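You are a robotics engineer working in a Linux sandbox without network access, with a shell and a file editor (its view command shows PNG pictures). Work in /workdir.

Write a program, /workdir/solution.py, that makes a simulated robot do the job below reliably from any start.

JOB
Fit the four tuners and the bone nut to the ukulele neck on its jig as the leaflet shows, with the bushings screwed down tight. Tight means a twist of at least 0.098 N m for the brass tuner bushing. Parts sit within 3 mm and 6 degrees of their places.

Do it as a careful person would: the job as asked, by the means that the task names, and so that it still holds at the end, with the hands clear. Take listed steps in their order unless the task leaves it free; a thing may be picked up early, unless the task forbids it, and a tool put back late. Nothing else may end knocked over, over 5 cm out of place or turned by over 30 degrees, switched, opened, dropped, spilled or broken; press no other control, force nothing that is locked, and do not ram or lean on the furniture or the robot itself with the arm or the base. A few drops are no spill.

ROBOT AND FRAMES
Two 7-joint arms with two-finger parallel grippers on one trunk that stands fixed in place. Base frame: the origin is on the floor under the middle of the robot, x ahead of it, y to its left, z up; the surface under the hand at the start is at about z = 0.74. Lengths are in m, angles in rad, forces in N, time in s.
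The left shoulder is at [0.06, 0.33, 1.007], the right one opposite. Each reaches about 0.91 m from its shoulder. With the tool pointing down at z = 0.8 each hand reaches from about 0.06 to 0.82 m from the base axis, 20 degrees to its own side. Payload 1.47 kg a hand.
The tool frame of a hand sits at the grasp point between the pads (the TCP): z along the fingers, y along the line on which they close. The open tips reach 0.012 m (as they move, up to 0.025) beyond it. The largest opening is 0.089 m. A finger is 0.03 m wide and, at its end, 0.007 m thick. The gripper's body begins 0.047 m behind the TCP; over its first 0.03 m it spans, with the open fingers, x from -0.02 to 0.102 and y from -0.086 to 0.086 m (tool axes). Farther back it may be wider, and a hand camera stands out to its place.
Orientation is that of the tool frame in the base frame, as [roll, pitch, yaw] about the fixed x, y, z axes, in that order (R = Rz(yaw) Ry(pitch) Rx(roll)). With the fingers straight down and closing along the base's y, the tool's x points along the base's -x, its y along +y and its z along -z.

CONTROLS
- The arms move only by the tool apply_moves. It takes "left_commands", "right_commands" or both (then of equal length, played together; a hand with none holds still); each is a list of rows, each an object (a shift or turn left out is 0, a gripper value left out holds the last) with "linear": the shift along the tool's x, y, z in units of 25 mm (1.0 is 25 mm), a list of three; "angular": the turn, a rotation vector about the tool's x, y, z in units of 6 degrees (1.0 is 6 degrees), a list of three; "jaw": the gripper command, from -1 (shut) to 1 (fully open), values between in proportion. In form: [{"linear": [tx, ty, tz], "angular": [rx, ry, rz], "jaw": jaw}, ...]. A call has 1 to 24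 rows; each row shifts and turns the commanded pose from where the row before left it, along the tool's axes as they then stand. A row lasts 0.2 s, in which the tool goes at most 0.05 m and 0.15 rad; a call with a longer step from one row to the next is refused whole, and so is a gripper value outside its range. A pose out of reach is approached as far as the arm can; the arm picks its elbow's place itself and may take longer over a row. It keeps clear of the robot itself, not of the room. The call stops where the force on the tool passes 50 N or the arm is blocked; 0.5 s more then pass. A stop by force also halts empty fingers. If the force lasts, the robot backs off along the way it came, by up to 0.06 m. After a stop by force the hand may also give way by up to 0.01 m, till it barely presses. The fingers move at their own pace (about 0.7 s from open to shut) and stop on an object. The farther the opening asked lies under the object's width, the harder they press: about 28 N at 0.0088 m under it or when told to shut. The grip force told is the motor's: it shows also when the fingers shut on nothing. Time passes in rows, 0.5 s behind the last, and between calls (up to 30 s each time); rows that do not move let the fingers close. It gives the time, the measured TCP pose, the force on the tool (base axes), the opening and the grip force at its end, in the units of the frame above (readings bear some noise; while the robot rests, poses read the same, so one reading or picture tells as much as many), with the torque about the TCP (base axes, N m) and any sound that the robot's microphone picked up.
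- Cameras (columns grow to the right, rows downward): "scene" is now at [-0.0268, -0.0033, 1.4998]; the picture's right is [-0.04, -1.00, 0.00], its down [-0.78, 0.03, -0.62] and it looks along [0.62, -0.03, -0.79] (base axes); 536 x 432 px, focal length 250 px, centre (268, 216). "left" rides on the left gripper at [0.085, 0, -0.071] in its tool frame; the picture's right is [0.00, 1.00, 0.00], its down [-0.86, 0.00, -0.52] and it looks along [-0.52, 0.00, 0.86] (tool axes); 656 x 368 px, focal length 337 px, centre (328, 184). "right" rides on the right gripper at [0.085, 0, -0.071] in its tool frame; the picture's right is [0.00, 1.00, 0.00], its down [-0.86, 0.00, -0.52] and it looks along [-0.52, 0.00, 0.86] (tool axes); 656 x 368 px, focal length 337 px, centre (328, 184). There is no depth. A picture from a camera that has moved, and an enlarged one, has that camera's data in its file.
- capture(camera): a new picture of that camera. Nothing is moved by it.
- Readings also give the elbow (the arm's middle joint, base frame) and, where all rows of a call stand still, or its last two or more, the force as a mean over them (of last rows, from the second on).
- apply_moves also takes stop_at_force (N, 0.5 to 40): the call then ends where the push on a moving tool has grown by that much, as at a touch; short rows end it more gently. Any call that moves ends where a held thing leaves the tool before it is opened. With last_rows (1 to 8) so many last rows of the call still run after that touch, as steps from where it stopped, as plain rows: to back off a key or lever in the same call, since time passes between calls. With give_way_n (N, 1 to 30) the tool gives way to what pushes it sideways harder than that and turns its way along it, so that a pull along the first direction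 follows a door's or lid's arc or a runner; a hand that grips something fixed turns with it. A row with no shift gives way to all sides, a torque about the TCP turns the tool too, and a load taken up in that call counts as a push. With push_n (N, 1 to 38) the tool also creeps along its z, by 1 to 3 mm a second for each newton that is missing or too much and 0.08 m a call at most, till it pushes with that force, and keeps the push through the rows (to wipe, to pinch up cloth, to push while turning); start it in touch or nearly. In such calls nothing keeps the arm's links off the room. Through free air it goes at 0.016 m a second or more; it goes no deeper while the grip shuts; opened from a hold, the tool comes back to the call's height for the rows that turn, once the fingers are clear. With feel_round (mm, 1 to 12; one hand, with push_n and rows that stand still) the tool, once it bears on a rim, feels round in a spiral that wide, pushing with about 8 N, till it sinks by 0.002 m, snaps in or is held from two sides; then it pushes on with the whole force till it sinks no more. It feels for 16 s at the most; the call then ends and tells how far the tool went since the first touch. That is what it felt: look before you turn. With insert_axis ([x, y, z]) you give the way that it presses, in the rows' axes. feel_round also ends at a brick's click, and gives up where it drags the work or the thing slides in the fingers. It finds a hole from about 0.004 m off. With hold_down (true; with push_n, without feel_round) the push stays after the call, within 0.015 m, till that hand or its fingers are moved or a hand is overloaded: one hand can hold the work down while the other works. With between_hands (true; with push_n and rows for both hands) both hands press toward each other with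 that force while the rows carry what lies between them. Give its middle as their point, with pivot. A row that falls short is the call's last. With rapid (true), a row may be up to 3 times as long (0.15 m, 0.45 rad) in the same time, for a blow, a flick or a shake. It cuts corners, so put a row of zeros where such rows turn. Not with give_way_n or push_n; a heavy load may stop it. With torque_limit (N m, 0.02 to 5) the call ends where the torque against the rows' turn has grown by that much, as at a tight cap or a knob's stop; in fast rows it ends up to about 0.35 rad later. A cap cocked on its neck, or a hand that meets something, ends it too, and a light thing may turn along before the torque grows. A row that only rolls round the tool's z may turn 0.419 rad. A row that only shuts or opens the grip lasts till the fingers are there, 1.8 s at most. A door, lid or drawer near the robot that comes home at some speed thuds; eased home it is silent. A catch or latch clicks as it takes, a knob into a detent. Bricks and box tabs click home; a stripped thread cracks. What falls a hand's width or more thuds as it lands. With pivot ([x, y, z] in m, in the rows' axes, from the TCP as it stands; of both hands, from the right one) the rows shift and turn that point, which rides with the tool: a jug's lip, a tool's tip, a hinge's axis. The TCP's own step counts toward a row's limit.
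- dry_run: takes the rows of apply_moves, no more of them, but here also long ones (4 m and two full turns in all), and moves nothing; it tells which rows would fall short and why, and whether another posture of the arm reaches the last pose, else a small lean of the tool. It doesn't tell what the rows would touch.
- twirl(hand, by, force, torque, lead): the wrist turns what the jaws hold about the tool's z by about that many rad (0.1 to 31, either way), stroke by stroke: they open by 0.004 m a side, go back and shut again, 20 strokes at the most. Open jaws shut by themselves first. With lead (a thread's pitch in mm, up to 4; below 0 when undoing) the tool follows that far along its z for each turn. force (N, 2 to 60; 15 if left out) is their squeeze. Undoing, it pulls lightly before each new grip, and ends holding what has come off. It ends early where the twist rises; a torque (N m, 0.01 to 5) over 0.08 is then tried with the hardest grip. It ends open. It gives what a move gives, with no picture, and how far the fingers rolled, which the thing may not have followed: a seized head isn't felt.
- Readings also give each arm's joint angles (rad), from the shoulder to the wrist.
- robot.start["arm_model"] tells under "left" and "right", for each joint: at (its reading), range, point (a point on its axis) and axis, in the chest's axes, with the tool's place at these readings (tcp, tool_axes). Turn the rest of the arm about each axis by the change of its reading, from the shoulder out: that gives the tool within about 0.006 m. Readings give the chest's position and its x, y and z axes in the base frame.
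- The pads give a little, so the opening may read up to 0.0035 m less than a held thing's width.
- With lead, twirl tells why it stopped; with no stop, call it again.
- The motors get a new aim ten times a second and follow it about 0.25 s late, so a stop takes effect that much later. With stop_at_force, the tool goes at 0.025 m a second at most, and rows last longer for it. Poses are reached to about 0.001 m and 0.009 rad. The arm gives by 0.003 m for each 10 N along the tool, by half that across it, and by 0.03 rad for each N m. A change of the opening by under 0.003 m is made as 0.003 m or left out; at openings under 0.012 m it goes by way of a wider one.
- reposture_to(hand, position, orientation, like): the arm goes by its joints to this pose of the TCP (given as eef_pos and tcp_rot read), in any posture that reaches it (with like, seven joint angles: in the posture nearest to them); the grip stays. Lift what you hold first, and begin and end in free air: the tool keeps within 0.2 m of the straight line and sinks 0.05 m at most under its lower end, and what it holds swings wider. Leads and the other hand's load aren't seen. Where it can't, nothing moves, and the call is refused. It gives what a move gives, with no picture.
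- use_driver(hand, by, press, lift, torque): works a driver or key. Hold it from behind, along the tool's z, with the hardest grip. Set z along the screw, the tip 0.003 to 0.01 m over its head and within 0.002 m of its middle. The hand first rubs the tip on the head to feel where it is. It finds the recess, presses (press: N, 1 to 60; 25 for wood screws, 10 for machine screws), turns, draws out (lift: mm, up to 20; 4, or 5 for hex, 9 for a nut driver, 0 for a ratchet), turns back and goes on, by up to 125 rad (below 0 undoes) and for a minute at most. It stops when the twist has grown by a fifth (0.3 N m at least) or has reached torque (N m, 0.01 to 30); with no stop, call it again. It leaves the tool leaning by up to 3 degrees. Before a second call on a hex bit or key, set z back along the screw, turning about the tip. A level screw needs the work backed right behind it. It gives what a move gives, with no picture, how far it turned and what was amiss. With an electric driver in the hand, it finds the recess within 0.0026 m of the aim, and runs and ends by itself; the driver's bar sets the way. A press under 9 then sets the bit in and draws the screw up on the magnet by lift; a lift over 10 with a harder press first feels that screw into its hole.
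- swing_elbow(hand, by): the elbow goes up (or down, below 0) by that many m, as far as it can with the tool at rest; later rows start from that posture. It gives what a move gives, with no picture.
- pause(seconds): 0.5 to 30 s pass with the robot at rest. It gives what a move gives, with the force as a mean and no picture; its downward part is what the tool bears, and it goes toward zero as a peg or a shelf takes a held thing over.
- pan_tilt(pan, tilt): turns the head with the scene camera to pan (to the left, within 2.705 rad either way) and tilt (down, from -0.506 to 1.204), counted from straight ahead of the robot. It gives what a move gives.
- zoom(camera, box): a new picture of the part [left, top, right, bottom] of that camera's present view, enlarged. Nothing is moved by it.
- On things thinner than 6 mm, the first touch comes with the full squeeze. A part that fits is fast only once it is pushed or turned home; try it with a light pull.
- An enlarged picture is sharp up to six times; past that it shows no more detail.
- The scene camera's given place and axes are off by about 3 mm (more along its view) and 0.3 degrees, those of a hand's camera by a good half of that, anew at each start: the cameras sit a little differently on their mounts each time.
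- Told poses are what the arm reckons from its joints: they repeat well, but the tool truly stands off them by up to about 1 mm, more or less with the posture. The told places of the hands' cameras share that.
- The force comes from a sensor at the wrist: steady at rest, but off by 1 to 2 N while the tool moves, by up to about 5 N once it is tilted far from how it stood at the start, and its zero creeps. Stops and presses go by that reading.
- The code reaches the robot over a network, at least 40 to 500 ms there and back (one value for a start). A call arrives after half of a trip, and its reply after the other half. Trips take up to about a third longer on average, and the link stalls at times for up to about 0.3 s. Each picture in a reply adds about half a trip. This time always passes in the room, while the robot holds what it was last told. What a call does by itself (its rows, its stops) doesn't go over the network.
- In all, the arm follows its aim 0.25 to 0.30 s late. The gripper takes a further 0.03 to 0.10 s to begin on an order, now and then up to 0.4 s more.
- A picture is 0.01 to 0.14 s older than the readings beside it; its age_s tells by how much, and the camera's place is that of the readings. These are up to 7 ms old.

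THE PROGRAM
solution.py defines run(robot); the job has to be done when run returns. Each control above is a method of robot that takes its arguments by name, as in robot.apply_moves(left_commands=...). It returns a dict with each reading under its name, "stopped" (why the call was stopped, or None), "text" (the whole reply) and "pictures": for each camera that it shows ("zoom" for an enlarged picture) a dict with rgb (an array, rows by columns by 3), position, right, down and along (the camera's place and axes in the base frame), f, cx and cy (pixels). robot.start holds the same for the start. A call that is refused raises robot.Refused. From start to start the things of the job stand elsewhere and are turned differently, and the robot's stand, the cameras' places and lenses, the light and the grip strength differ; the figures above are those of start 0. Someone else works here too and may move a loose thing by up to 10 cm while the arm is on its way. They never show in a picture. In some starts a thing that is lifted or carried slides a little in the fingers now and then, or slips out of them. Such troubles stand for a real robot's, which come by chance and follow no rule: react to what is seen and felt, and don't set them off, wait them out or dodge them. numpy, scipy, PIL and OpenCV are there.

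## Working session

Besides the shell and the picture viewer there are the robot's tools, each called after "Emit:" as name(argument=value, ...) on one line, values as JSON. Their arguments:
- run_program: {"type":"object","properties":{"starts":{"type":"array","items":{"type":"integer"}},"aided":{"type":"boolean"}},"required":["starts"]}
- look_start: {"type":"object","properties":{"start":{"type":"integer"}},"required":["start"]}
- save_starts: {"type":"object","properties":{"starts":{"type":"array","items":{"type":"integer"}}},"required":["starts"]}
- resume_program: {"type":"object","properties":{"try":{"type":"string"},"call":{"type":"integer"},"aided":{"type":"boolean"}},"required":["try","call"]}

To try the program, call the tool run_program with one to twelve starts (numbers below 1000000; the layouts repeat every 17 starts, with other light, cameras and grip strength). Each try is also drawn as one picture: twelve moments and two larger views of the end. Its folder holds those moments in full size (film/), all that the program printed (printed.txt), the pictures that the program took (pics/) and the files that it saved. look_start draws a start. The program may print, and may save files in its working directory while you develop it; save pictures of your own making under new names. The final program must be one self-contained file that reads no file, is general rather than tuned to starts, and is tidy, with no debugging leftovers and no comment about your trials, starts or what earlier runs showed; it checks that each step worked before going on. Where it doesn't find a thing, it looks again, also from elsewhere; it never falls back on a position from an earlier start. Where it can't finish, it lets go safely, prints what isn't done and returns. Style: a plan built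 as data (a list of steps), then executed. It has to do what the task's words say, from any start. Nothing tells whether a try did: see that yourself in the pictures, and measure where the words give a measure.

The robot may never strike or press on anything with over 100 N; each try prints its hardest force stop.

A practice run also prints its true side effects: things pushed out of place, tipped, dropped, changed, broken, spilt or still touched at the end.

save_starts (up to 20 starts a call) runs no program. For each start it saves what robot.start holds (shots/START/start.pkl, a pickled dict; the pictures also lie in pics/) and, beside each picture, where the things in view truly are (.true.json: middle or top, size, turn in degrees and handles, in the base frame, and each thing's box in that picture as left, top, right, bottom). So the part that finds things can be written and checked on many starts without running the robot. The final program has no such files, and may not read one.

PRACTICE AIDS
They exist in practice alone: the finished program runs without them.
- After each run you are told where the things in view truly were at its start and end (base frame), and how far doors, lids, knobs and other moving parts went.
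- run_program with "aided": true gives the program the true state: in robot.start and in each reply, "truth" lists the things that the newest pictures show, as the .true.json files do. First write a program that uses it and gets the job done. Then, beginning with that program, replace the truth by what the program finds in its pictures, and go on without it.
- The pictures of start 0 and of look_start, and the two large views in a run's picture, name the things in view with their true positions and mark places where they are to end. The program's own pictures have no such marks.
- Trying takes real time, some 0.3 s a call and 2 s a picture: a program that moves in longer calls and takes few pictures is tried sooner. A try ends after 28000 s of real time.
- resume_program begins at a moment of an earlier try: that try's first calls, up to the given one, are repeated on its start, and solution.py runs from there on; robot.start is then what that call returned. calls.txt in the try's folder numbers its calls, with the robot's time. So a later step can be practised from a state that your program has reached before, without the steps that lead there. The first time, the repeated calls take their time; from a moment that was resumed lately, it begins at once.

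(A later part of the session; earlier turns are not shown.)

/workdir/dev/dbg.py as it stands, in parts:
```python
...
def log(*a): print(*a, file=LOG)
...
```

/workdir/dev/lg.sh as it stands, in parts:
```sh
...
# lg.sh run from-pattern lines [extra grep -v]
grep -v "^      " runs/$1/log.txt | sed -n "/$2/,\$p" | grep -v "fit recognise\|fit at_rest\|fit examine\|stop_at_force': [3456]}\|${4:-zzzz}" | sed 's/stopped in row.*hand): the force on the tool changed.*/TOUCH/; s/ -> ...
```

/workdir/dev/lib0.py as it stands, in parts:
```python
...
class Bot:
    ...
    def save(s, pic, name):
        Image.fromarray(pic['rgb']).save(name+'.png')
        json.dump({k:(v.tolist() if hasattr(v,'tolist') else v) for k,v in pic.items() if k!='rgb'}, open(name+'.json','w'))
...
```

```bash
cd /workdir; sed -n '600,609p;952,959p;1186,1192p' runs/023_start14/log.txt | cut -c1-220; grep -n -B6 "fell short\|no way" runs/023_start11/log.txt | cut -c1-220 | head -60
```

```text
      #448 r pause  at [ 681.6 -236.3  801.4] yaw 80 lean 0 e [ 1.6 -0.6  0.7] w 13.6 F [ 0.1 -0.5  0.1] q[ 0.4 -0.4  1. ] 
      #449 r apply  at [ 680.3 -235.4  801.4] yaw 80 lean 0 e [0.3 0.3 0.7] w 13.6 F [ 0.3 -0.5 -0.2] q[ 0.4 -0.4  1. ] 
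   !#450 r apply {'stop_at_force': 6} at [ 680.7 -235.8  789.6] yaw 80 lean 0 e [  1.1  -0.5 -11.2] w 13.6 F [ 0.6 -0.7 -0.1] q[ 0.4 -0.4  0.9] 
      #451 r pause  at [ 680.8 -235.5  789.8] yaw 80 lean 0 e [ 1.2 -0.2  1. ] w 13.6 F [ 0.2 -0.4 -0.2] q[ 0.4 -0.4  0.9] 
      #452 r apply  at [ 680.8 -235.5  789.8] yaw 80 lean 0 e [ 1.2 -0.2  1. ] w 6.0 F [ 0.1 -0.2 -0.1] q[ 0.4 -0.4  0.9] 
      #453 r apply  at [ 680.7 -235.5  814.1] yaw 80 lean 0 e [ 1.1 -0.2 25.3] w 6.0 F [-0.2 -0.8 -0.7] q[ 0.4 -0.4  1. ] 
      #454 r apply  at [ 680.3 -235.6  847.3] yaw 80 lean 0 e [ 0.7 -0.3 33.5] w 6.0 F [ 0.1 -0.6 -0.6] q[ 0.5 -0.3  1. ] 
      #455 r apply  at [672.6  45.4 845.9] yaw 177 lean 0 e [ -7.  280.7  -0.9] w 6.0 F [-0.2 -0.5 -1. ] q[ 0.5 -0.4  1.5] 
  TROUBLE Trouble('the right arm fell short of a pose')
  state 3
   !#705 r apply {'stop_at_force': 6} at [385.8  12.8 771.4] yaw 150 lean 0 e [  0.9  -0.5 -11.6] w 14.0 F [ 0.1 -0.8 -0.4] q[ 0.3 -0.2  0.6] 
      #706 r pause  at [385.7  12.9 771.5] yaw 150 lean 0 e [ 0.8 -0.4  0.5] w 14.0 F [ 0.2 -0.7 -0.4] q[ 0.3 -0.2  0.6] 
      #707 r apply  at [385.7  12.9 771.5] yaw 150 lean 0 e [ 0.8 -0.4  0.5] w 6.0 F [ 0.2 -0.7 -0.4] q[ 0.3 -0.2  0.6] 
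      #708 r apply  at [384.8  12.8 796.2] yaw 150 lean 0 e [-0.1 -0.5 25.2] w 6.0 F [ 0.  -0.8 -0.5] q[ 0.4 -0.2  0.6] 
      #709 r apply  at [384.6  12.6 847.2] yaw 150 lean 0 e [-0.3 -0.7 51.2] w 6.0 F [-0.1 -1.  -0.6] q[ 0.4 -0.1  0.8] 
      #710 r apply  at [562.7 135.5 847.6] yaw 24 lean 0 e [177.8 122.2   1. ] w 6.0 F [-0.1 -0.9  0. ] q[-1.4  1.3  1.6] 
  TROUBLE Trouble('the right arm fell short of a pose')
  state 8
      #876 r pause  at [ 419.  -371.2  770.9] yaw 20 lean 0 e [-0.1 -0.   0.3] w 14.0 F [ 0.1 -1.  -0.5] q[ 0.3 -0.   0.4] 
      #877 r apply  at [ 419.  -371.2  770.9] yaw 20 lean 0 e [-0.1 -0.   0.3] w 6.0 F [ 0.3 -1.  -0.3] q[ 0.3 -0.   0.4] 
      #878 r apply  at [ 418.8 -371.1  795.9] yaw 20 lean 0 e [-0.3  0.1 25.3] w 6.0 F [ 0.4 -0.8 -0.5] q[0.3 0.  0.5] 
      #879 r apply  at [ 418.8 -371.1  846.1] yaw 20 lean 0 e [-0.3  0.1 50.5] w 6.0 F [ 0.4 -1.1 -0.2] q[0.4 0.1 0.7] 
      #880 r apply  at [577.   25.5 846.1] yaw 5 lean 0 e [157.9 396.7   0.2] w 6.0 F [ 0.2 -1.1 -0.5] q[1.4 1.5 1.7] 
  TROUBLE Trouble('the right arm fell short of a pose')
STEP have the hands empty (real 1323s, clock 1612.9)
1176-   !#885 r apply {'stop_at_force': 6} at [ 450.9 -186.5  771. ] yaw -150 lean 0 e [  1.1  -0.8 -12.7] w 14.0 F [ 0.4  0.  -0.2] q[ 0.4 -0.2  0.5] 
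1177-      #886 r pause  at [ 450.8 -186.5  771.1] yaw -150 lean 0 e [ 1.  -0.8 -0.6] w 14.0 F [0.2 0.2 0.1] q[ 0.4 -0.2  0.5] 
1178-      #887 r apply  at [ 450.8 -186.5  771.1] yaw -150 lean 0 e [ 1.  -0.8 -0.6] w 6.0 F [ 0.3  0.1 -0.1] q[ 0.4 -0.2  0.5] 
1179-      #888 r apply  at [ 450.  -186.6  796.8] yaw -150 lean 0 e [ 0.2 -0.9 25.1] w 6.0 F [ 0.   0.2 -0.4] q[ 0.5 -0.1  0.6] 
1180-      #889 r apply  at [ 449.6 -185.6  846.1] yaw -150 lean 0 e [-0.2  0.1 49.4] w 6.0 F [-0.2  0.2 -0.6] q[ 0.5 -0.   0.7] 
1181-      #890 r apply  at [636.3  99.6 846. ] yaw -24 lean 0 e [186.5 285.3  -0.1] w 6.0 F [-0.3  0.1  0.1] q[ 0.6 -0.6  1.5] 
1182:  TROUBLE Trouble('the right arm fell short of a pose')
--
1211-   !#910 r apply {'stop_at_force': 6} at [435.3  12.1 771.1] yaw -150 lean 0 e [ -0.1   0.  -12.4] w 14.0 F [-0.1  0.3 -0.4] q[ 0.7 -0.6  0.7] 
1212-      #911 r pause  at [435.3  12.1 771.4] yaw -150 lean 0 e [-0.1  0.  -0.1] w 14.0 F [-0.3  0.2 -0.2] q[ 0.7 -0.6  0.7] 
1213-      #912 r apply  at [435.3  12.1 771.3] yaw -150 lean 0 e [-0.1  0.  -0.2] w 6.0 F [-0.1 -0.2 -0.2] q[ 0.7 -0.6  0.7] 
1214-      #913 r apply  at [435.8  11.9 796.6] yaw -150 lean 0 e [ 0.4 -0.2 25.1] w 6.0 F [ 0.2  0.4 -0.4] q[ 0.7 -0.5  0.8] 
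1215-      #914 r apply  at [435.6  11.3 846.5] yaw -150 lean 0 e [ 0.2 -0.8 50. ] w 6.0 F [ 0.2 -0.2 -0.5] q[ 0.8 -0.4  0.9] 
1216-      #915 r apply  at [647.5  83.8 846.7] yaw -5 lean 0 e [212.1  71.7   0.4] w 6.0 F [ 0.2  0.  -0.4] q[ 0.8 -0.8  1.6] 
1217:  TROUBLE Trouble('the right arm fell short of a pose')
--
1247-   !#936 r apply {'stop_at_force': 6} at [434.   12.4 770.9] yaw 30 lean 0 e [ -0.7   0.1 -12.6] w 13.6 F [-0.2  0.  -0.2] q[ 1.1 -1.   0.9] 
1248-      #937 r pause  at [433.9  12.4 771.2] yaw 30 lean 0 e [-0.8  0.1 -0.3] w 13.6 F [-0.2  0.2 -0.3] q[ 1.1 -1.   0.9] 
1249-      #938 r apply  at [433.9  12.4 771.2] yaw 30 lean 0 e [-0.8  0.1 -0.3] w 6.0 F [-0.2  0.1 -0.4] q[ 1.1 -1.   0.9] 
1250-      #939 r apply  at [434.6  12.2 796.2] yaw 30 lean 0 e [-0.1 -0.1 24.7] w 6.0 F [-0.3  0.3 -0.5] q[ 1.2 -0.9  1. ] 
1251-      #940 r apply  at [434.   12.  845.8] yaw 30 lean 0 e [-0.7 -0.3 49.3] w 6.0 F [ 0.   0.1 -0.8] q[ 1.3 -0.8  1.1] 
1252-      #941 r apply  at [640.6  93.9 845.7] yaw 3 lean 0 e [205.9  81.6  -0.5] w 6.0 F [-0.2  0.2 -0.6] q[ 0.8 -0.8  1.6] 
1253:  TROUBLE Trouble('the right arm fell short of a pose')
--
1282-   !#961 r apply {'stop_at_force': 6} at [435.6  11.8 770.5] yaw -150 lean 0 e [  0.2  -0.2 -13. ] w 14.0 F [ 0.   0.3 -0.4] q[ 0.7 -0.5  0.7] 
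1283-      #962 r pause  at [435.7  11.7 770.7] yaw -150 lean 0 e [ 0.3 -0.3 -0.8] w 14.0 F [-0.2  0.3 -0.4] q[ 0.7 -0.5  0.7] 
1284-      #963 r apply  at [435.7  11.7 770.6] yaw -150 lean 0 e [ 0.3 -0.3 -0.9] w 6.0 F [-0.2  0.2 -0.4] q[ 0.7 -0.5  0.7] 
1285-      #964 r apply  at [435.4  11.9 795.2] yaw -150 lean 0 e [-0.  -0.1 23.7] w 6.0 F [-0.2  0.2 -0.4] q[ 0.7 -0.5  0.8] 
1286-      #965 r apply  at [434.8  11.3 845. ] yaw -150 lean 0 e [-0.6 -0.7 48.5] w 6.0 F [-0.2 -0.2 -0.7] q[ 0.8 -0.4  0.8] 
1287-      #966 r apply  at [618.1 123.3 844.3] yaw -40 lean 0 e [182.7 111.3  -1.4] w 6.0 F [-0.2  0.4 -0.4] q[ 0.8 -0.8  1.6] 
1288:  TROUBLE Trouble('the right arm fell short of a pose')
1289-  state 8
1290-STEP have the hands empty (real 1318s, clock 1660.7)
1291-      #967 r apply  at [616.5 122.7 863.2] yaw -39 lean 0 e [-1.6 -0.6 18.9] w 6.0 F [-0.1  0.3 -0.5] q[ 0.8 -0.7  1.6] 
1292:  TROUBLE Refused('it found no way there; nothing moved')
```

```bash
cd /workdir; sed -n '744,765p' runs/023_start8/log.txt | cut -c1-200; cat dev/crop.py | head -30; cat src/b_shapes.py | sed -n '95,199p'
```

```text
STEP drop nut 2 (real 788s, clock 924.0)
      #554 l apply  at [659.   92.8 827.3] yaw -0 lean 0 e [ 26.1 -35.3 -48.9] w 0.0 F [-0.2 -1.1 -0.1] q[ 0.3 -0.3  1. ] 
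      #555 l apply  at [659.1  92.5 793.7] yaw -0 lean 0 e [ -0.5  -0.2 -34.9] w 0.0 F [-0.2 -1.1  0.5] q[ 0.3 -0.3  1. ] 
      #556 l pause  at [659.   92.5 793.9] yaw -0 lean 0 e [-0.6 -0.2 -0.7] w 0.0 F [-0.2 -1.3  0.2] q[ 0.3 -0.3  1. ] 
      #557 l apply  at [659.8  92.7 794.5] yaw -0 lean 0 e [ 0.2  0.  -0.1] w 0.0 F [ 0.1 -1.   0.1] q[ 0.3 -0.3  1. ] 
      #558 l pause  at [659.4  92.9 794. ] yaw -0 lean 0 e [-0.9  0.  -1.4] w 0.0 F [-0.2 -1.1  0.4] q[ 0.3 -0.3  1. ] 
      #559 l apply  at [659.3  92.8 795.4] yaw -0 lean 0 e [-1.  -0.1  0. ] w 0.0 F [-0.1 -1.5  0.4] q[ 0.3 -0.3  1. ] 
   !#560 l apply {'stop_at_force': 3} at [659.8  92.6 787.7] yaw -0 lean 0 e [-0.7 -0.  -8.3] w 0.0 F [-0.2 -1.1  0.5] q[ 0.3 -0.3  1. ] stopped in row 7 (left hand): the force on the tool changed by 
   !#561 l apply {'push_n': 3} at [688.4  91.9 781.8] yaw -0 lean 0 e [27.9 -0.7 -5.9] w 0.0 F [-3.8 -1.1  4.3] q[ 0.3 -0.3  1. ] 
      #562 l apply  at [688.9  93.5 824.2] yaw 0 lean 0 e [-1.6  0.9 42.4] w 0.0 F [-0.5 -1.2  0.1] q[ 0.3 -0.3  1.1] 
      #563 l apply  at [707.1  94.4 868.4] yaw 83 lean 14 e [16.6  1.8 41.6] w 88.7 F [ 0.  -1.4 -0.1] q[0.2 0.1 1.2] 
      #564 l pause  at [707.1  94.4 868.3] yaw 83 lean 14 e [-1.7  0.6 -2.1] w 88.7 F [-0.2 -1.3  0. ] q[0.2 0.1 1.2] 
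      pic p121
      #566 l apply  at [627.7 104.1 868.3] yaw 83 lean 14 e [-81.1  10.3  -2.1] w 88.7 F [ 0.1 -1.5  0. ] q[0.2 0.2 0.9] 
      #567 l pause  at [627.9 104.3 867.8] yaw 83 lean 14 e [-1.5  1.  -2.6] w 88.7 F [-0.2 -1.3  0.2] q[0.2 0.2 0.9] 
      pic p122
    fit examine p121,p122 0.26 n280 d[-1.0,0.5,2.5,-3.1,0.8,0.1] -> [670.7  92.5 760.6] yaw 62 tilt 91
    detect nut 0.8s [0.67, 0.65, 0.63, 0.3, 0.25, 0.22]
    fit at_rest p121,p122 0.63 n402 d[-0.3,0.0,-0.1,0.0,0.2,-0.0] -> [658.2  92.2 761.3] yaw 62 tilt 89
  examine nut [669.  95. 761.] -> True [653.4  94.8 761.4] yaw 62 tilt 89
  TROUBLE Trouble('the nut lies where no hand can grip it')
  state 3
"""crop.py run x y z halfwidth_mm out n... : crops round a point"""
exec(open('/workdir/dev/off.py').read())
run=sys.argv[1]; p=np.array(list(map(float,sys.argv[2:5]))); h=float(sys.argv[5]); ims=[]
for n in sys.argv[7:]:
    v=load(f'runs/{run}/p{int(n):03d}'); u=v.pixels(p); r=h*v.focal/v.depth(p)
    M=np.array([[r/120,0,u[0]-r],[0,r/120,u[1]-r]]); im=cv2.warpAffine(v.rgb,M,(240,240),flags=cv2.INTER_CUBIC|cv2.WARP_INVERSE_MAP)
    cv2.putText(im,n,(4,16),0,.5,(255,0,0),1); ims.append(im)
sheet(ims,sys.argv[6],4)
    def facing(self, eye):
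        """Which edge points lie on an outline or a crease that is turned to the eye."""
        rays = eye[..., None, :] - self.points
        one, other = dot(rays, self.one) > 0, dot(rays, self.other) > 0
        return (one != other) | (one & self.sharp)

    def hides(self, points, eye, behind=False):
        """Which points the shape hides from the eye (with behind: also those it backs)."""
        hidden, rays, first = np.zeros(len(points), bool), unit(points - eye), -1 if behind else 0
        for planes, (centre, radius) in zip(self.bodies, self.balls):
            way = centre - eye
            near = np.flatnonzero((rays @ way) ** 2 > way @ way - radius ** 2)
            for start in range(0, len(near), 5000):
                index = near[start:start + 5000]
                outside = points[index] @ planes[:, :3].T + planes[:, 3] + 0.08
                rate = (eye - points[index]) @ planes[:, :3].T + 1e-9
                enter = np.where(rate < 0, -outside / rate, first).max(1, initial=first)
                hidden[index] |= enter < np.where(rate > 0, -outside / rate, 1).min(1)
        return hidden

    def sketch(self, direction, count=24):
        """Indices of a few edge points that show from about that direction: one row along the
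        main run of the edges, one across it."""
        key = tuple(np.round(direction * 5).astype(int))
        if key not in self._sketches:
            eye = self.middle + 300 * unit(key)
            index = np.flatnonzero(self.facing(eye))
            index = index[~self.hides(self.points[index], eye)]
            across = np.cross(self.along[index], unit(key))
            shares = (across @ np.linalg.svd(across, full_matrices=False)[2][:2].T) ** 4
            self._sketches[key] = index[[np.searchsorted(s, (np.arange(count) + 0.5) / count * s[-1])
                                         for s in shares.cumsum(0).T]]
        return self._sketches[key]

    def distance(self, points):
        """About how far points are from the shape (below 0 inside)."""
        return np.min([np.full(len(points), np.inf)]
                      + [(points @ p[:, :3].T + p[:, 3]).max(1) for p in self.bodies], axis=0)


ALONG_Y = turned(-PI / 2 * X)

# Tuner: the origin is under the middle of its gear case, z runs up the post, y to the button.
CASE_HEIGHT, POST_HEIGHT = 12.7, 40.0
POST = solid((disc(2.9), 19.6), (disc(2.9), 38.6), (disc(1.85), POST_HEIGHT))
TUNER = Shape(
    prism(oblong(19.4, 17.4, 1.2), 0.3, CASE_HEIGHT),
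    solid((disc(4.45), CASE_HEIGHT), (disc(4.45), 18), (disc(2.9), 19.6)), POST,
    prism(disc(2.6, (0, -7.8), 12), 9, 22, pose=ALONG_Y, smooth=True),
    solid(*[(oblong(18.5 - 2 * cut, 14 - 2 * cut, 6 - cut, (0, 29)), height)
            for cut, height in [(1.2, 4.6), (0, 6.2), (0, 9.4), (1.2, 11)]], smooth=True))

# Bushing: the origin is under the middle of its shank.
FLANGE_TOP, BUSHING_HEIGHT = 5.2, 11.4
BUSHING = Shape(
    prism(disc(4.3), 0.1, 4), prism(disc(7.45, sides=24), 4.1, FLANGE_TOP - 0.1),
    prism(hexagon(11.5), FLANGE_TOP, BUSHING_HEIGHT),
    mouth(hexagon(5.7), BUSHING_HEIGHT), mouth(hexagon(5.7), 0, -1), step=0.6)

# Nut: the origin is under its middle, x runs along it.
NUT_LENGTH, NUT_HEIGHT = 36, 10.8
NUT = Shape(prism(oblong(NUT_LENGTH, 6), 0, NUT_HEIGHT), step=0.8)

# Neck: the origin is under the headstock between the four holes, y runs to its tip.
HEAD_HEIGHT, FRETBOARD_HEIGHT, SLOT_Y = 12.2, 18.6, -65.3
HOLES = [np.array(p) for p in product((17.5, -17.5), (-23.0, 23.0))]
NECK_PIECES = [
    prism(np.array([(0, 50.5), (-29, 43.4), (-29, -40.7), (-18.2, -59.5),
                    (18.2, -59.5), (29, -40.7), (29, 43.4)]), 0, HEAD_HEIGHT),
    prism(oblong(35.4, 4.9, at=(0, -59.4)), HEAD_HEIGHT, 16),
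    prism(np.array([(18, -68.7), (-18, -68.7), (-23, -321.5), (23, -321.5)]), HEAD_HEIGHT, FRETBOARD_HEIGHT),
    *[mouth(disc(5, hole), HEAD_HEIGHT) for hole in HOLES]]
NECK = Shape(*NECK_PIECES, unseen(prism(oblong(34, 250, at=(0, -184)), 0, HEAD_HEIGHT)), step=1.5)
HEADSTOCK = Shape(*NECK_PIECES, step=1.5, keep=lambda points: points[:, 1] > -75)

# Jig: the origin is on the board under the middle of the pocket plate, with the neck's axes.
BOARD_HEIGHT, PLATE_HEIGHT = 18.0, 4.0
NECK_SEAT, NECK_REST = 12.4, (-120.5, 0, 10)
PLATE_PIECES = [border(oblong(67.8, 91.6, 3), 0, PLATE_HEIGHT),
                *[border(oblong(19.2, 21.2, at=hole)[::-1], 0, PLATE_HEIGHT) for hole in HOLES]]
JIG_PIECES = [prism(oblong(225, 420, at=(-39.9, -135.1)), -BOARD_HEIGHT, 0),
              prism(oblong(68, 34.8, at=(0, -292.9)), 0, 13),
              *[prism(disc(2.5, (54.4, -90 - 42.1 * i), 10), 0, 6.6) for i in range(4)]]
PLATE = Shape(*PLATE_PIECES, step=1.2)
JIG = Shape(*PLATE_PIECES, *JIG_PIECES, step=2.5)
JIG_BULK = Shape(*JIG_PIECES,
                 *[prism(oblong(w, 92, at=(x, 0)), 0, PLATE_HEIGHT) for x, w in [(-30.5, 7), (0, 16), (30.5, 7)]],
                 *[prism(oblong(68, w, at=(0, y)), 0, PLATE_HEIGHT) for y, w in [(-40, 12), (0, 25), (40, 12)]],
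                 *[prism(oblong(58, 16, at=(-120.5, y)), 0, 10) for y in (0, -293)], step=10)


def fingertip(opening):
    """How far the tips reach beyond the TCP: the fingers swing on links."""
    return np.sqrt(55 ** 2 - (opening / 2 - 9) ** 2) - 29.93


def fingers(opening):
    """Both fingers in the tool frame; each is a pad, a plate and a rib."""
    layers = [(29.5, 3.3, 1.1, 0, 2), (31.4, 3.7, 0, 2, 6.85), (19, 6.8, 8, 6.85, 12.3)]
    tip = fingertip(opening)
    return Shape(*[
        prism(oblong(width, 38, radius, (0, 19 + back - tip)), opening / 2 + inner, opening / 2 + outer,
              pose=turned(half * Z) @ ALONG_Y, smooth=True)
        for half in (0, PI) for width, radius, back, inner, outer in layers],
        keep=lambda points: points[:, 2] > tip - 27)
```

```bash
cd /workdir; sed -n '1288,1330p' runs/023_start11/log.txt | cut -c1-200; python3 dev/crop.py 023_start8 653 94 761 35 v/a.png 115 116 121 122
```

```text
  TROUBLE Trouble('the right arm fell short of a pose')
  state 8
STEP have the hands empty (real 1318s, clock 1660.7)
      #967 r apply  at [616.5 122.7 863.2] yaw -39 lean 0 e [-1.6 -0.6 18.9] w 6.0 F [-0.1  0.3 -0.5] q[ 0.8 -0.7  1.6] 
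  TROUBLE Refused('it found no way there; nothing moved')
STEP have the hands empty (real 1320s, clock 1661.9)
      #968 r apply  at [613.8 121.4 880.3] yaw -40 lean 0 e [-2.7 -1.3 17.1] w 6.0 F [-0.2  0.  -0.7] q[ 0.7 -0.7  1.6] 
      #969 r repos  at [ 329.5 -430.3 1020. ] yaw -90 lean 0 e [-284.3 -551.7  139.7] w 6.0 F [-0.2  0.1 -0.2] q[-0.  -0.   1.3] 
      #970 r apply  at [434.8  11.8 780.4] yaw -150 lean 0 e [ 104.8  441.8 -239.6] w 6.0 F [-0.2  0.1 -0.7] q[ 0.7 -0.5  0.7] 
   !#971 r apply {'stop_at_force': 3} at [435.3  11.6 771. ] yaw -150 lean 0 e [-0.1 -0.2 -9.7] w 6.0 F [-0.1  0.1 -0.2] q[ 0.7 -0.6  0.7] stopped in row 7 (right hand): the force on the tool changed 
      #972 r apply  at [435.3  11.5 771. ] yaw -150 lean 0 e [-0.1 -0.3  0. ] w 20.0 F [ 0.   0.  -0.4] q[ 0.7 -0.6  0.7] 
      #973 r apply  at [434.9  11.7 815.6] yaw -150 lean 0 e [-0.5 -0.1 44.6] w 20.0 F [ 0.3  0.3 -0.5] q[ 0.8 -0.5  0.8] 
      #974 r apply  at [435.4  11.2 826.8] yaw -150 lean 0 e [-0.1 -0.7 10.8] w 20.0 F [-0.3 -0.1 -0.6] q[ 0.8 -0.4  0.8] 
      #975 r apply  at [412.5  45.1 855.4] yaw -152 lean 14 e [-23.   33.2  28.3] w 88.8 F [-0.1  0.1 -0.6] q[ 0.8 -0.5  0.6] 
      #976 r pause  at [412.5  45.1 855.3] yaw -152 lean 14 e [-0.4 -0.3  0.2] w 88.8 F [-0.2  0.1 -0.7] q[ 0.8 -0.5  0.6] 
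      pic p201
      #978 r apply  at [450.1 -25.3 855.1] yaw -152 lean 14 e [ 37.2 -70.7   0. ] w 88.8 F [-0.5  0.3 -0.3] q[ 0.8 -0.3  0.5] 
      #979 r pause  at [450.1 -25.3 854.8] yaw -152 lean 14 e [-0.4 -0.  -0.3] w 88.8 F [ 0.   0.3 -0.5] q[ 0.8 -0.4  0.5] 
      pic p202
    fit examine p201,p202 0.76 n402 d[0.3,0.4,-0.1,-0.1,-0.1,-0.0] -> [435.   11.4 740.2] yaw -150 tilt 0
    detect nut 0.6s [0.52, 0.39, 0.26, 0.26, 0.26, 0.22]
    fit at_rest p201,p202 0.76 n402 d[0.1,0.0,0.0,-0.0,0.0,0.0] -> [435.   11.4 740. ] yaw -150 tilt 0
  examine nut [435.  12. 746.] -> True [435.   11.4 745.4] yaw -150 tilt 0
STEP drop bushing 0 (real 1335s, clock 1683.9)
  take bushing [434.4 111.9 740. ] yaw 30 tilt 0 by left cost 8.0 w 12 o 20 lean 0 off 0 bite 2.5 then None
      #981 r apply  at [ 329.8 -430.3 1020. ] yaw -90 lean 0 e [-120.7 -405.   164.9] w 88.8 F [-0.2 -0.2 -0.7] q[-0.1 -0.   1.3] 
      #982 r repos  at [ 329.8 -430.  1020. ] yaw -90 lean 0 e [-0.2  0.   0. ] w 88.8 F [ 0.1  0.3 -0.3] q[-0.  -0.   1.3] 
      #983 l apply  at [433.7 111.9 830.5] yaw 150 lean 0 e [ 103.7 -318.1 -189.5] w 60.0 F [-0.4  0.4 -1.7] q[ 0.8 -0.2  0.7] 
      #984 l pause  at [433.6 111.8 830.5] yaw 150 lean 0 e [-0.8 -0.1 -0.5] w 60.0 F [-0.6  0.  -1.9] q[ 0.8 -0.2  0.7] 
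      pic p203
    fit take p203 0.85 n239 d[0.1,0.0,-0.0,-0.0,-0.0,-0.7] -> [434.4 112.  740. ] yaw 30 tilt 0
      #986 l apply  at [433.5 111.6 820.5] yaw 149 lean 0 e [ -0.9  -0.3 -10.5] w 20.0 F [-0.3  0.4 -1.7] q[ 0.8 -0.2  0.7] 
      #987 l apply  at [433.3 111.8 782.6] yaw 149 lean 0 e [ -1.1  -0.2 -38.4] w 20.0 F [-0.5  0.3 -1.6] q[ 0.7 -0.4  0.6] 
      #988 l pause  at [433.4 112.2 782.7] yaw 149 lean 0 e [-1.   0.2 -0.3] w 20.0 F [-0.2  0.3 -1.5] q[ 0.7 -0.4  0.6] 
      #989 l apply  at [434.7 112.5 782.7] yaw 149 lean 0 e [ 0.3  0.5 -0.3] w 20.0 F [-0.3  0.3 -1.5] q[ 0.7 -0.4  0.6] 
      #990 l pause  at [434.8 112.5 782.7] yaw 149 lean 0 e [-0.7  0.7 -0.6] w 20.0 F [-0.4  0.4 -1.7] q[ 0.7 -0.4  0.6] 
      #991 l apply  at [435.1 111.3 783.9] yaw 149 lean 0 e [-0.4 -0.5  0.6] w 20.0 F [-0.3  0.3 -1.7] q[ 0.7 -0.4  0.6] 
   !#992 l apply {'stop_at_force': 6} at [434.2 111.5 771.8] yaw 149 lean 0 e [ -0.9   0.2 -11.8] w 20.0 F [-0.1  0.3 -1.5] q[ 0.7 -0.4  0.6] 
      #993 l pause  at [434.2 111.2 770.9] yaw 149 lean 0 e [-0.9 -0.1 -0.7] w 20.0 F [-0.1  0.2 -1.4] q[ 0.7 -0.4  0.6] 
      #994 l apply  at [434.2 111.2 770.9] yaw 149 lean 0 e [-0.9 -0.1 -0.7] w 12.0 F [-0.3  0.4 -1.4] q[ 0.7 -0.4  0.6] 
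      #995 l apply  at [434.7 111.4 796.3] yaw 149 lean 0 e [-0.4  0.1 24.7] w 12.0 F [-0.2  0.2 -1.8] q[ 0.8 -0.3  0.6] 
      #996 l apply  at [435.2 111.5 845.3] yaw 149 lean 0 e [ 0.1  0.2 48.7] w 12.0 F [-0.3  0.3 -1.6] q[ 0.8 -0.1  0.7] 
      #997 l apply  at [692.4  40.6 845.3] yaw 179 lean 0 e [257.3 -70.7  -0.6] w 12.0 F [-0.4  0.1 -1.5] q[ 0.5 -0.4  1.3] 
```

View /workdir/v/a.png

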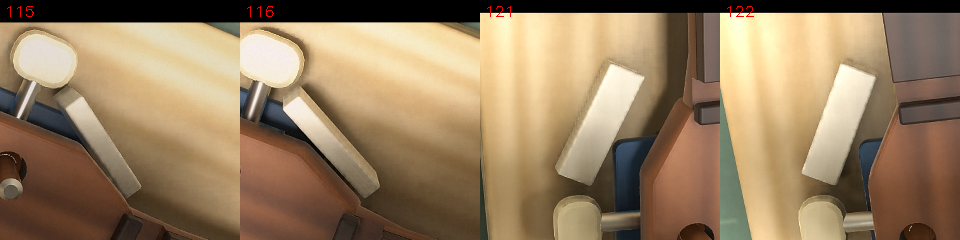

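```bash
cd /workdir; for s in 9 2 11 3; do echo "=== $s"; grep -nE "STEP|TROUBLE|DROP|FOUND|  take|examine [a-z]* \[.*True|push_n': 3" runs/023_start$s/log.txt | sed -n '/drop nut 0/,$p' | sed 's/ (real.*//; s/np.float64//g' | grep -B3 -A2 "push_n\|no hand can\|upright" | cut -c1-150 | head -48; done
```

```text
=== 9
1077:  FOUND [([40.0, 8.0, 8.0], 158)]
1078:STEP drop bushing 1
1088:  examine bushing [655. 256. 766.] -> True [654.7 256.3 765.8] yaw -145 tilt 156
1089:  TROUBLE Trouble('the bushing lies where no hand can grip it')
1091:STEP drop bushing 1
1096:   !#828 l apply {'push_n': 3} at [691.  246.1 781.8] yaw 45 lean 0 e [ 26.3 -14.2 -14.5] w 0.0 F [-4.8  1.9  5.2] q[ 0.2 -0.2  0.9] 
1109:  examine bushing [668. 249. 766.] -> True [663.9 253.  765.3] yaw 117 tilt 98
1110:  TROUBLE Trouble('the bushing lies where no hand can grip it')
1112:STEP drop bushing 1
1122:   !#847 l apply {'push_n': 3} at [684.2 251.5 796. ] yaw 22 lean 0 e [21.2  0.3  0. ] w 0.0 F [ 0.8 -0.3  2. ] q[ 0.3 -0.2  0.9] 
1135:  examine bushing [674. 253. 765.] -> True [675.7 252.7 763.7] yaw 14 tilt 0
1136:  TROUBLE Trouble('the bushing lies where no hand can grip it')
1138:STEP drop bushing 1
1139:  take bushing [675.7 252.7 758. ] yaw 14 tilt 0 by left cost 9.8 w 12 o 20 lean 0 off 5 bite 2.5 then None
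--
1609:  examine nut [342. 202. 746.] -> True [341.3 202.7 745.4] yaw 60 tilt 0
1610:  take nut [341.3 202.7 740. ] yaw 60 tilt 0 by right cost 3.5 w 6 o 14 lean 0 off 0 bite 6.3 then [ 0.   26.99]
1640:  examine nut [341. 203. 745.] -> True [341.1 202.8 745.4] yaw 60 tilt 0
1641:  TROUBLE Trouble('the nut could not be taken upright')
1643:STEP stand the nut in its slot
1644:  take nut [341.1 202.8 740. ] yaw 60 tilt 0 by right cost 3.5 w 6 o 14 lean 0 off -0 bite 6.3 then [ 0.   26.99]
--
1795:  examine nut [342. 204. 746.] -> True [341.6 204.2 745.4] yaw 60 tilt 0
1796:  take nut [341.6 204.2 740. ] yaw 60 tilt 0 by right cost 3.5 w 6 o 14 lean 0 off -0 bite 6.3 then [ 0.   26.99]
1825:  examine nut [342. 204. 745.] -> True [341.4 203.6 745.4] yaw 60 tilt 0
1826:  TROUBLE Trouble('the nut could not be taken upright')
1828:STEP stand the nut in its slot
1829:  take nut [341.4 203.6 740. ] yaw 60 tilt 0 by right cost 3.5 w 6 o 14 lean 0 off 0 bite 6.2 then [ 0.   26.99]
--
1980:  examine nut [341. 203. 745.] -> True [340.8 203.4 745.4] yaw 60 tilt 0
1981:  take nut [340.8 203.4 740. ] yaw 60 tilt 0 by right cost 3.5 w 6 o 14 lean 0 off -0 bite 6.2 then [ 0.   26.99]
2011:  examine nut [341. 201. 746.] -> True [340.7 201.4 745.4] yaw 60 tilt 0
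2012:  TROUBLE Trouble('the nut could not be taken upright')
2014:STEP stand the nut in its slot
2015:  take nut [340.7 201.4 740. ] yaw 60 tilt 0 by right cost 3.5 w 6 o 14 lean 0 off -0 bite 6.2 then [ 0.   26.99]
--
2168:  examine nut [341. 202. 745.] -> True [341.4 202.3 745.4] yaw 60 tilt 0
2169:  take nut [341.4 202.3 740. ] yaw 60 tilt 0 by right cost 3.5 w 6 o 14 lean 0 off 0 bite 6.3 then [ 0.   26.99]
2198:  examine nut [342. 201. 745.] -> True [341.7 202.1 745.4] yaw 60 tilt 0
2199:  TROUBLE Trouble('the nut could not be taken upright')
=== 2
1488:  FOUND [([-41.0, 7.0, 7.0], 103)]
1489:STEP last bushing
1499:  examine bushing [574. 154. 765.] -> True [574.  154.  765.1] yaw -77 tilt 102
1500:  TROUBLE Trouble('the bushing lies where no hand can grip it')
1502:STEP last bushing
1511:   !#1124 l apply {'push_n': 3} at [542.7 135.9 782.1] yaw 113 lean 0 e [-23.1 -14.2 -12.6] w 0.0 F [2.2 2.9 3.3] q[ 0.4 -0.3  0.7] 
1522:  examine bushing [561. 146. 765.] -> True [563.2 151.4 763.8] yaw -134 tilt 179
1523:  TROUBLE Trouble('the bushing lies where no hand can grip it')
1525:STEP last bushing
1533:   !#1139 l apply {'push_n': 3} at [544.3 146.4 793.7] yaw 0 lean 0 e [-18.3  -0.6  -0.1] w 0.0 F [1.3 0.2 4.1] q[ 0.7 -0.5  0.7] 
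1544:  examine bushing [553. 151. 764.] -> True [560.6 150.9 764. ] yaw -135 tilt 177
1545:  TROUBLE Trouble('the bushing lies where no hand can grip it')
1547:STEP last bushing
1548:  take bushing [560.3 150.7 769.7] yaw -135 tilt 177 by left cost 83.3 w 15 o 20 lean 1 off -13 bite 4.8 then [ 1.22 26.89]
--
1581:  take nut [547.5  30.2 758. ] yaw 180 tilt 0 by left cost 9.8 w 6 o 14 lean 0 off 0 bite 1.8 then None
1646:STEP stand the nut in its slot
1656:  examine nut [616.  82. 788.] -> True [615.8  81.6 788. ] yaw 0 tilt 0
1657:  TROUBLE Trouble('the nut lies where no hand can grip it')
1659:STEP stand the nut in its slot
1667:   !#1240 l apply {'push_n': 3} at [615.9 101.2 809.8] yaw -0 lean 0 e [ 2.1 19.4 -7.9] w 0.0 F [0.4 0.7 0.1] q[ 1.1 -0.9  1.2] 
1687:  TROUBLE Trouble('the nut lies where no hand can grip it')
1689:STEP find the jig and the parts
1821:  examine bushing [401. -55. 747.] -> True [400.3 -57.5 745.7] yaw 31 tilt 0
=== 11
1629:  FOUND [([-43.0, -6.0, 7.0], 96)]
1630:STEP drop bushing 3
1640:  examine bushing [622.  92. 765.] -> True [621.7  91.4 765.3] yaw 58 tilt 96
1641:  TROUBLE Trouble('the bushing lies where no hand can grip it')
1642:STEP drop bushing 3
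1649:   !#1235 l apply {'push_n': 3} at [588.3  89.6 784.4] yaw 135 lean 0 e [-29.4   0.2 -12.2] w 0.0 F [ 0.8  0.1 -1.3] q[ 0.4 -0.3  0.8] 
1660:  examine bushing [607.  91. 765.] -> True [612.2  89.7 764.8] yaw 46 tilt 52
1661:  TROUBLE Trouble('the bushing lies where no hand can grip it')
1662:STEP drop bushing 3
1663:  take bushing [614.6  93.5 761.3] yaw 46 tilt 52 by left cost 57.9 w 16 o 21 lean 15 off -10 bite 4.8 then [ 0.44 29.33]
--
1845:  FOUND [([41.0, -1.0, 8.0], 130)]
1846:STEP last bushing
1856:  examine bushing [706.  97. 766.] -> True [705.7  96.7 766.3] yaw 154 tilt 133
1857:  TROUBLE Trouble('the bushing lies where no hand can grip it')
1858:STEP last bushing
1865:   !#1392 l apply {'push_n': 3} at [731.3  94.7 788.5] yaw 112 lean 0 e [19.6 -0.  -9. ] w 0.0 F [-0.2  0.4 -1.2] q[ 0.3 -0.3  1.2] 
1876:  examine bushing [716.  97. 766.] -> True [710.8  96.7 765.2] yaw -151 tilt 101
1877:  TROUBLE Trouble('the bushing lies where no hand can grip it')
1878:STEP last bushing
1886:   !#1407 l apply {'push_n': 3} at [738.4 101.9 796.7] yaw 22 lean 0 e [19.3  1.4 -0.2] w 0.0 F [0.2 0.7 1.8] q[ 0.5 -0.5  1.3] 
1897:  examine bushing [721.  97. 765.] -> True [717.2 100.3 765.2] yaw -139 tilt 100
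1898:  TROUBLE Trouble('the bushing lies where no hand can grip it')
1899:STEP last bushing
1906:   !#1421 l apply {'push_n': 3} at [733.8  99.  795.9] yaw 45 lean 0 e [19.6  1.8 -0.9] w 0.0 F [0.4 0.1 2.3] q[ 0.5 -0.4  1.3] 
1917:  examine bushing [727. 100. 765.] -> True [728.7 102.8 765.1] yaw -74 tilt 58
1918:  TROUBLE Trouble('the bushing lies where no hand can grip it')
1920:STEP stand the nut in its slot
1921:  take nut [435.   11.4 740. ] yaw -150 tilt 0 by left cost 9.8 w 6 o 14 lean 0 off 0 bite 1.8 then None
=== 3
2052:  examine bushing [384.  10. 745.] -> True [384.3  11.  745.7] yaw 30 tilt 0
2054:STEP stand the nut in its slot
2066:  examine nut [ 622. -206.  786.] -> True [ 621.  -207.4  784.4] yaw 10 tilt 33
2067:  TROUBLE Trouble('the nut lies where no hand can grip it')
2068:STEP stand the nut in its slot
2077:   !#1537 r apply {'push_n': 3} at [ 657.5 -195.9  812.3] yaw 67 lean 0 e [27.3 12.5 -4. ] w 0.0 F [-0.3  0.2  0.1] q[-0.4  0.3  0.9] 
2088:  examine nut [ 634. -200.  784.] -> True [ 625.9 -204.8  787. ] yaw -5 tilt 18
2089:  TROUBLE Trouble('the nut lies where no hand can grip it')
2090:STEP stand the nut in its slot
2098:   !#1552 r apply {'push_n': 3} at [ 644.2 -195.2  814.1] yaw 112 lean 0 e [11.1  3.7 -4.1] w 0.0 F [-0.9 -1.4  3. ] q[-0.3  0.2  0.9] 
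2117:  TROUBLE Trouble('the nut lies where no hand can grip it')
2118:STEP find the jig and the parts
2158:  examine nut [709. -13. 746.] -> True [708.  -13.2 745.4] yaw 69 tilt 0
--
2193:  take nut [384.5 -47.9 740. ] yaw 30 tilt 0 by right cost 9.8 w 6 o 14 lean 0 off -0 bite 1.8 then None
2261:STEP stand the nut in its slot
2271:  examine nut [616.  30. 788.] -> True [615.6  30.6 788. ] yaw 0 tilt 0
2272:  TROUBLE Trouble('the nut lies where no hand can grip it')
2273:STEP stand the nut in its slot
2283:  examine nut [616.  31. 788.] -> True [615.5  30.6 788. ] yaw 0 tilt 0
2284:  TROUBLE Trouble('the nut lies where no hand can grip it')
2285:STEP stand the nut in its slot
2295:  examine nut [615.  31. 788.] -> True [615.6  30.4 788. ] yaw 0 tilt 0
2296:  TROUBLE Trouble('the nut lies where no hand can grip it')
2297:STEP stand the nut in its slot
2306:   !#1707 r apply {'push_n': 3} at [615.9  50.3 813.4] yaw -0 lean 0 e [-0.7 19.2 -4. ] w 0.0 F [-0.3  0.6  0.8] q[ 0.1 -0.1  1.1] 
2317:  examine nut [616.  40. 788.] -> True [616.2  31.6 788. ] yaw 1 tilt 0
2318:  TROUBLE Trouble('the nut lies where no hand can grip it')
```

```bash
cd /workdir; python3 - <<'E'
import json,re
for s in (15,3):
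    print('==',s)
    for i,l in enumerate(open(f'runs/023_start{s}/log.txt')):
        if 'DROP' in l or 'FOUND' in l: print(i+1,l.strip())
        if l.strip().startswith('truth'):
            m=re.findall(r'\{[^{}]*nut[^{}]*\}',l)
            print('   ',l.split()[1],[x[:230] for x in m])
E
sed -n '1215,1224p' runs/023_start15/log.txt | cut -c1-170; sed -n '2056,2066p' runs/023_start3/log.txt | cut -c1-170
```

```text
== 15
658 DROP nut [ 23. -48.   0.] [ 0.5 -0.9  0. ]
    right ['{"name": "white bone nut", "centre": [0.62, 0.064, 0.786], "size": [0.006, 0.036, 0.011], "yaw": 160.0, "tilt": 90, "foot_top_z": [0.783, 0.789]}']
    scene ['{"name": "white bone nut", "centre": [0.62, 0.064, 0.786], "size": [0.006, 0.036, 0.011], "yaw": 160.0, "tilt": 90, "foot_top_z": [0.783, 0.789]}']
702 FOUND [([5.0, -33.0, 28.0], 89)]
785 DROP nut [  -1. -150.    0.] [-0.  1.  0.]
    left ['{"name": "white bone nut", "centre": [0.613, -0.065, 0.795], "size": [0.006, 0.036, 0.011], "yaw": -90.0, "tilt": 0, "foot_top_z": [0.79, 0.801]}']
    scene ['{"name": "white bone nut", "centre": [0.613, -0.065, 0.795], "size": [0.006, 0.036, 0.011], "yaw": -90.0, "tilt": 0, "foot_top_z": [0.79, 0.801]}']
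1102 FOUND []
1118 DROP bushing [-35.  19.   0.] [-0.3  0.9  0. ]
    right ['{"name": "white bone nut", "centre": [0.613, -0.065, 0.795], "size": [0.006, 0.036, 0.011], "yaw": -90.0, "tilt": 0, "foot_top_z": [0.79, 0.801]}']
    scene ['{"name": "white bone nut", "centre": [0.613, -0.065, 0.795], "size": [0.006, 0.036, 0.011], "yaw": -90.0, "tilt": 0, "foot_top_z": [0.79, 0.801]}']
1225 FOUND [([-23.0, -2.0, 30.0], 0)]
1243 DROP bushing [-22. -36.  -0.] [0.7 0.8 0. ]
    left []
    scene []
1287 FOUND [([-72.0, -101.0, 6.0], 179)]
1390 DROP bushing [-41. -10.  -0.] [0.7 0.7 0. ]
    left []
    scene []
1434 FOUND [([-76.0, -32.0, 6.0], 177)]
1520 DROP bushing [ 3. 13.  0.] [0.9 0.4 0. ]
    left []
    scene []
1564 FOUND [([-8.0, 16.0, 32.0], 92)]
== 3
698 DROP nut [ 20. -29.   0.] [-0.9 -0.5  0. ]
    left ['{"name": "white bone nut", "centre": [0.672, 0.103, 0.761], "size": [0.006, 0.036, 0.011], "yaw": 157.0, "tilt": 90, "foot_top_z": [0.758, 0.764]}']
    scene ['{"name": "white bone nut", "centre": [0.672, 0.103, 0.761], "size": [0.006, 0.036, 0.011], "yaw": 157.0, "tilt": 90, "foot_top_z": [0.758, 0.764]}']
743 FOUND [([57.0, 5.0, 3.0], 89)]
883 DROP nut [  17. -111.    0.] [-0.3 -1.   0. ]
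    right ['{"name": "white bone nut", "centre": [0.634, 0.004, 0.795], "size": [0.006, 0.036, 0.011], "yaw": -90.0, "tilt": 0, "foot_top_z": [0.79, 0.801]}']
    scene ['{"name": "white bone nut", "centre": [0.634, 0.004, 0.795], "size": [0.006, 0.036, 0.011], "yaw": -90.0, "tilt": 0, "foot_top_z": [0.79, 0.801]}']
1201 FOUND []
1217 DROP bushing [33. -4.  0.] [ 1.  -0.2  0. ]
    right ['{"name": "white bone nut", "centre": [0.634, 0.004, 0.795], "size": [0.006, 0.036, 0.011], "yaw": -90.0, "tilt": 0, "foot_top_z": [0.79, 0.801]}']
    scene ['{"name": "white bone nut", "centre": [0.634, 0.004, 0.795], "size": [0.006, 0.036, 0.011], "yaw": -90.0, "tilt": 0, "foot_top_z": [0.79, 0.801]}']
1513 FOUND [([11.0, -4.0, 30.0], 0)]
1535 DROP bushing [-38. -85.  -0.] [-0.  1.  0.]
    left ['{"name": "white bone nut", "centre": [0.634, 0.004, 0.795], "size": [0.006, 0.036, 0.011], "yaw": -90.0, "tilt": 0, "foot_top_z": [0.79, 0.801]}']
    scene ['{"name": "white bone nut", "centre": [0.634, 0.004, 0.795], "size": [0.006, 0.036, 0.011], "yaw": -90.0, "tilt": 0, "foot_top_z": [0.79, 0.801]}']
1581 FOUND [([-39.0, -108.0, 6.0], 0)]
1602 DROP bushing [ 11. -69.  -0.] [ 0.9 -0.5  0. ]
    right ['{"name": "white bone nut", "centre": [0.634, 0.004, 0.795], "size": [0.006, 0.036, 0.011], "yaw": -90.0, "tilt": 0, "foot_top_z": [0.79, 0.801]}']
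    scene ['{"name": "white bone nut", "centre": [0.634, 0.004, 0.795], "size": [0.006, 0.036, 0.011], "yaw": -90.0, "tilt": 0, "foot_top_z": [0.79, 0.801]}']
1648 FOUND [([-10.0, -34.0, 31.0], 176)]
1916 DROP bushing [ 31. -74.  -0.] [ 0.4 -0.9  0. ]
    right ['{"name": "white bone nut", "centre": [0.634, 0.004, 0.795], "size": [0.006, 0.036, 0.011], "yaw": -90.0, "tilt": 0, "foot_top_z": [0.79, 0.801]}']
    scene ['{"name": "white bone nut", "centre": [0.634, 0.004, 0.795], "size": [0.006, 0.036, 0.011], "yaw": -90.0, "tilt": 0, "foot_top_z": [0.79, 0.801]}']
2021 FOUND [([22.0, -53.0, 30.0], 0)]
      #910 r apply  at [ 616.5 -147.4  895. ] yaw 180 lean 14 e [141.8 220.6  39.3] w 88.8 F [0.3 0.4 0.1] q[ 0.  -0.2  0.7] 
      #911 r pause  at [ 616.5 -147.6  895.2] yaw 180 lean 14 e [ 0.3 -0.2 -0. ] w 88.8 F [0.6 0.  0. ] q[ 0.  -0.2  0.7] 
      pic p237
      #913 r apply  at [ 615.9 -227.   895.4] yaw 180 lean 14 e [ -0.3 -79.6   0.2] w 88.8 F [ 0.8  0.1 -0.1] q[ 0.  -0.1  0.6] 
      #914 r pause  at [ 615.9 -227.   895.4] yaw 180 lean 14 e [-0.2  0.4  0.2] w 88.8 F [0.6 0.  0.1] q[ 0.  -0.1  0.6] 
      pic p238
    fit examine p237,p238 0.31 n156 d[-2.4,-0.8,-0.6,-0.1,6.3,1.7] -> [ 621.4 -187.5  779.6] yaw 5 tilt 27
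    detect nut 0.7s [0.44, 0.24, 0.2, 0.18, 0.18, 0.18]
    fit at_rest p237,p238 0.54 n179 d[-0.0,0.0,0.0,0.2,0.4,0.0] -> [ 624.4 -182.8  784.9] yaw 5 tilt 85
  examine nut [ 620. -187.  786.] -> True [ 624.7 -188.2  785.4] yaw 5 tilt 85
      #1522 l repos  at [ 330.   430.1 1020. ] yaw 90 lean 0 e [0.  0.1 0. ] w 88.7 F [-0.8 -0.6 -0.9] q[-0.  -0.   1.3] 
      #1523 r apply  at [ 582.1 -209.6  894.9] yaw -92 lean 14 e [ 252.1  220.4 -125.1] w 88.7 F [-0.2 -0.2  0.6] q[0.2 0.2 0.9] 
      #1524 r pause  at [ 582.1 -209.6  894.8] yaw -92 lean 14 e [ 0.7 -0.6 -0.5] w 88.7 F [-0.2  0.1  1. ] q[0.2 0.2 0.9] 
      pic p441
      #1526 r apply  at [ 662.2 -212.2  894.6] yaw -92 lean 14 e [80.8 -3.2 -0.7] w 88.7 F [0.2 0.1 0.4] q[0.2 0.2 1. ] 
      #1527 r pause  at [ 661.4 -212.5  894.7] yaw -92 lean 14 e [ 0.  -0.9 -0.6] w 88.7 F [-0.4 -0.4  0.3] q[0.2 0.2 1. ] 
      pic p442
    fit examine p441,p442 0.58 n206 d[0.3,-0.8,0.9,-4.4,0.3,0.0] -> [ 623.9 -207.9  782.5] yaw 10 tilt 33
    detect nut 0.5s [0.25, 0.24, 0.2, 0.2, 0.19, 0.18]
    fit at_rest p441,p442 0.55 n178 d[-0.4,-0.8,-0.1,0.2,-0.1,0.3] -> [ 623.6 -208.8  779.9] yaw 10 tilt 33
  examine nut [ 622. -206.  786.] -> True [ 621.  -207.4  784.4] yaw 10 tilt 33
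```

```bash
cd /workdir; python3 dev/crop.py 023_start15 622 -186 786 45 v/a.png 237 238; python3 dev/crop.py 023_start3 622 -206 786 45 v/b.png 441 442; grep -n "pic p" runs/023_start15/log.txt | awk -F: '$1>790 && $1<835' | tr -s ' ' | tr '\n' ' '; python3 dev/crop.py 023_start15 613 -65 795 45 v/c.png $(grep -n "pic p" runs/023_start15/log.txt | awk -F: '$1>790 && $1<830' | sed 's/.*pic p//' | tr '\n' ' '); python3 -c "
from PIL import Image
a,b,c=[Image.open(f'v/{n}.png') for n in 'abc']
o=Image.new('RGB',(960,240+c.height)); o.paste(a.crop((0,0,480,240)),(0,0)); o.paste(b.crop((0,0,480,240)),(480,0)); o.paste(c,(0,240)); o.save('v/d.png')"
```

```text
793: pic p121 794: pic p122 795: pic p123 799: pic p124 800: pic p125 801: pic p126 806: pic p127 807: pic p128 808: pic p129 812: pic p130 813: pic p131 814: pic p132 821: pic p133 824: pic p134 829: pic p135 832: pic p136 
```

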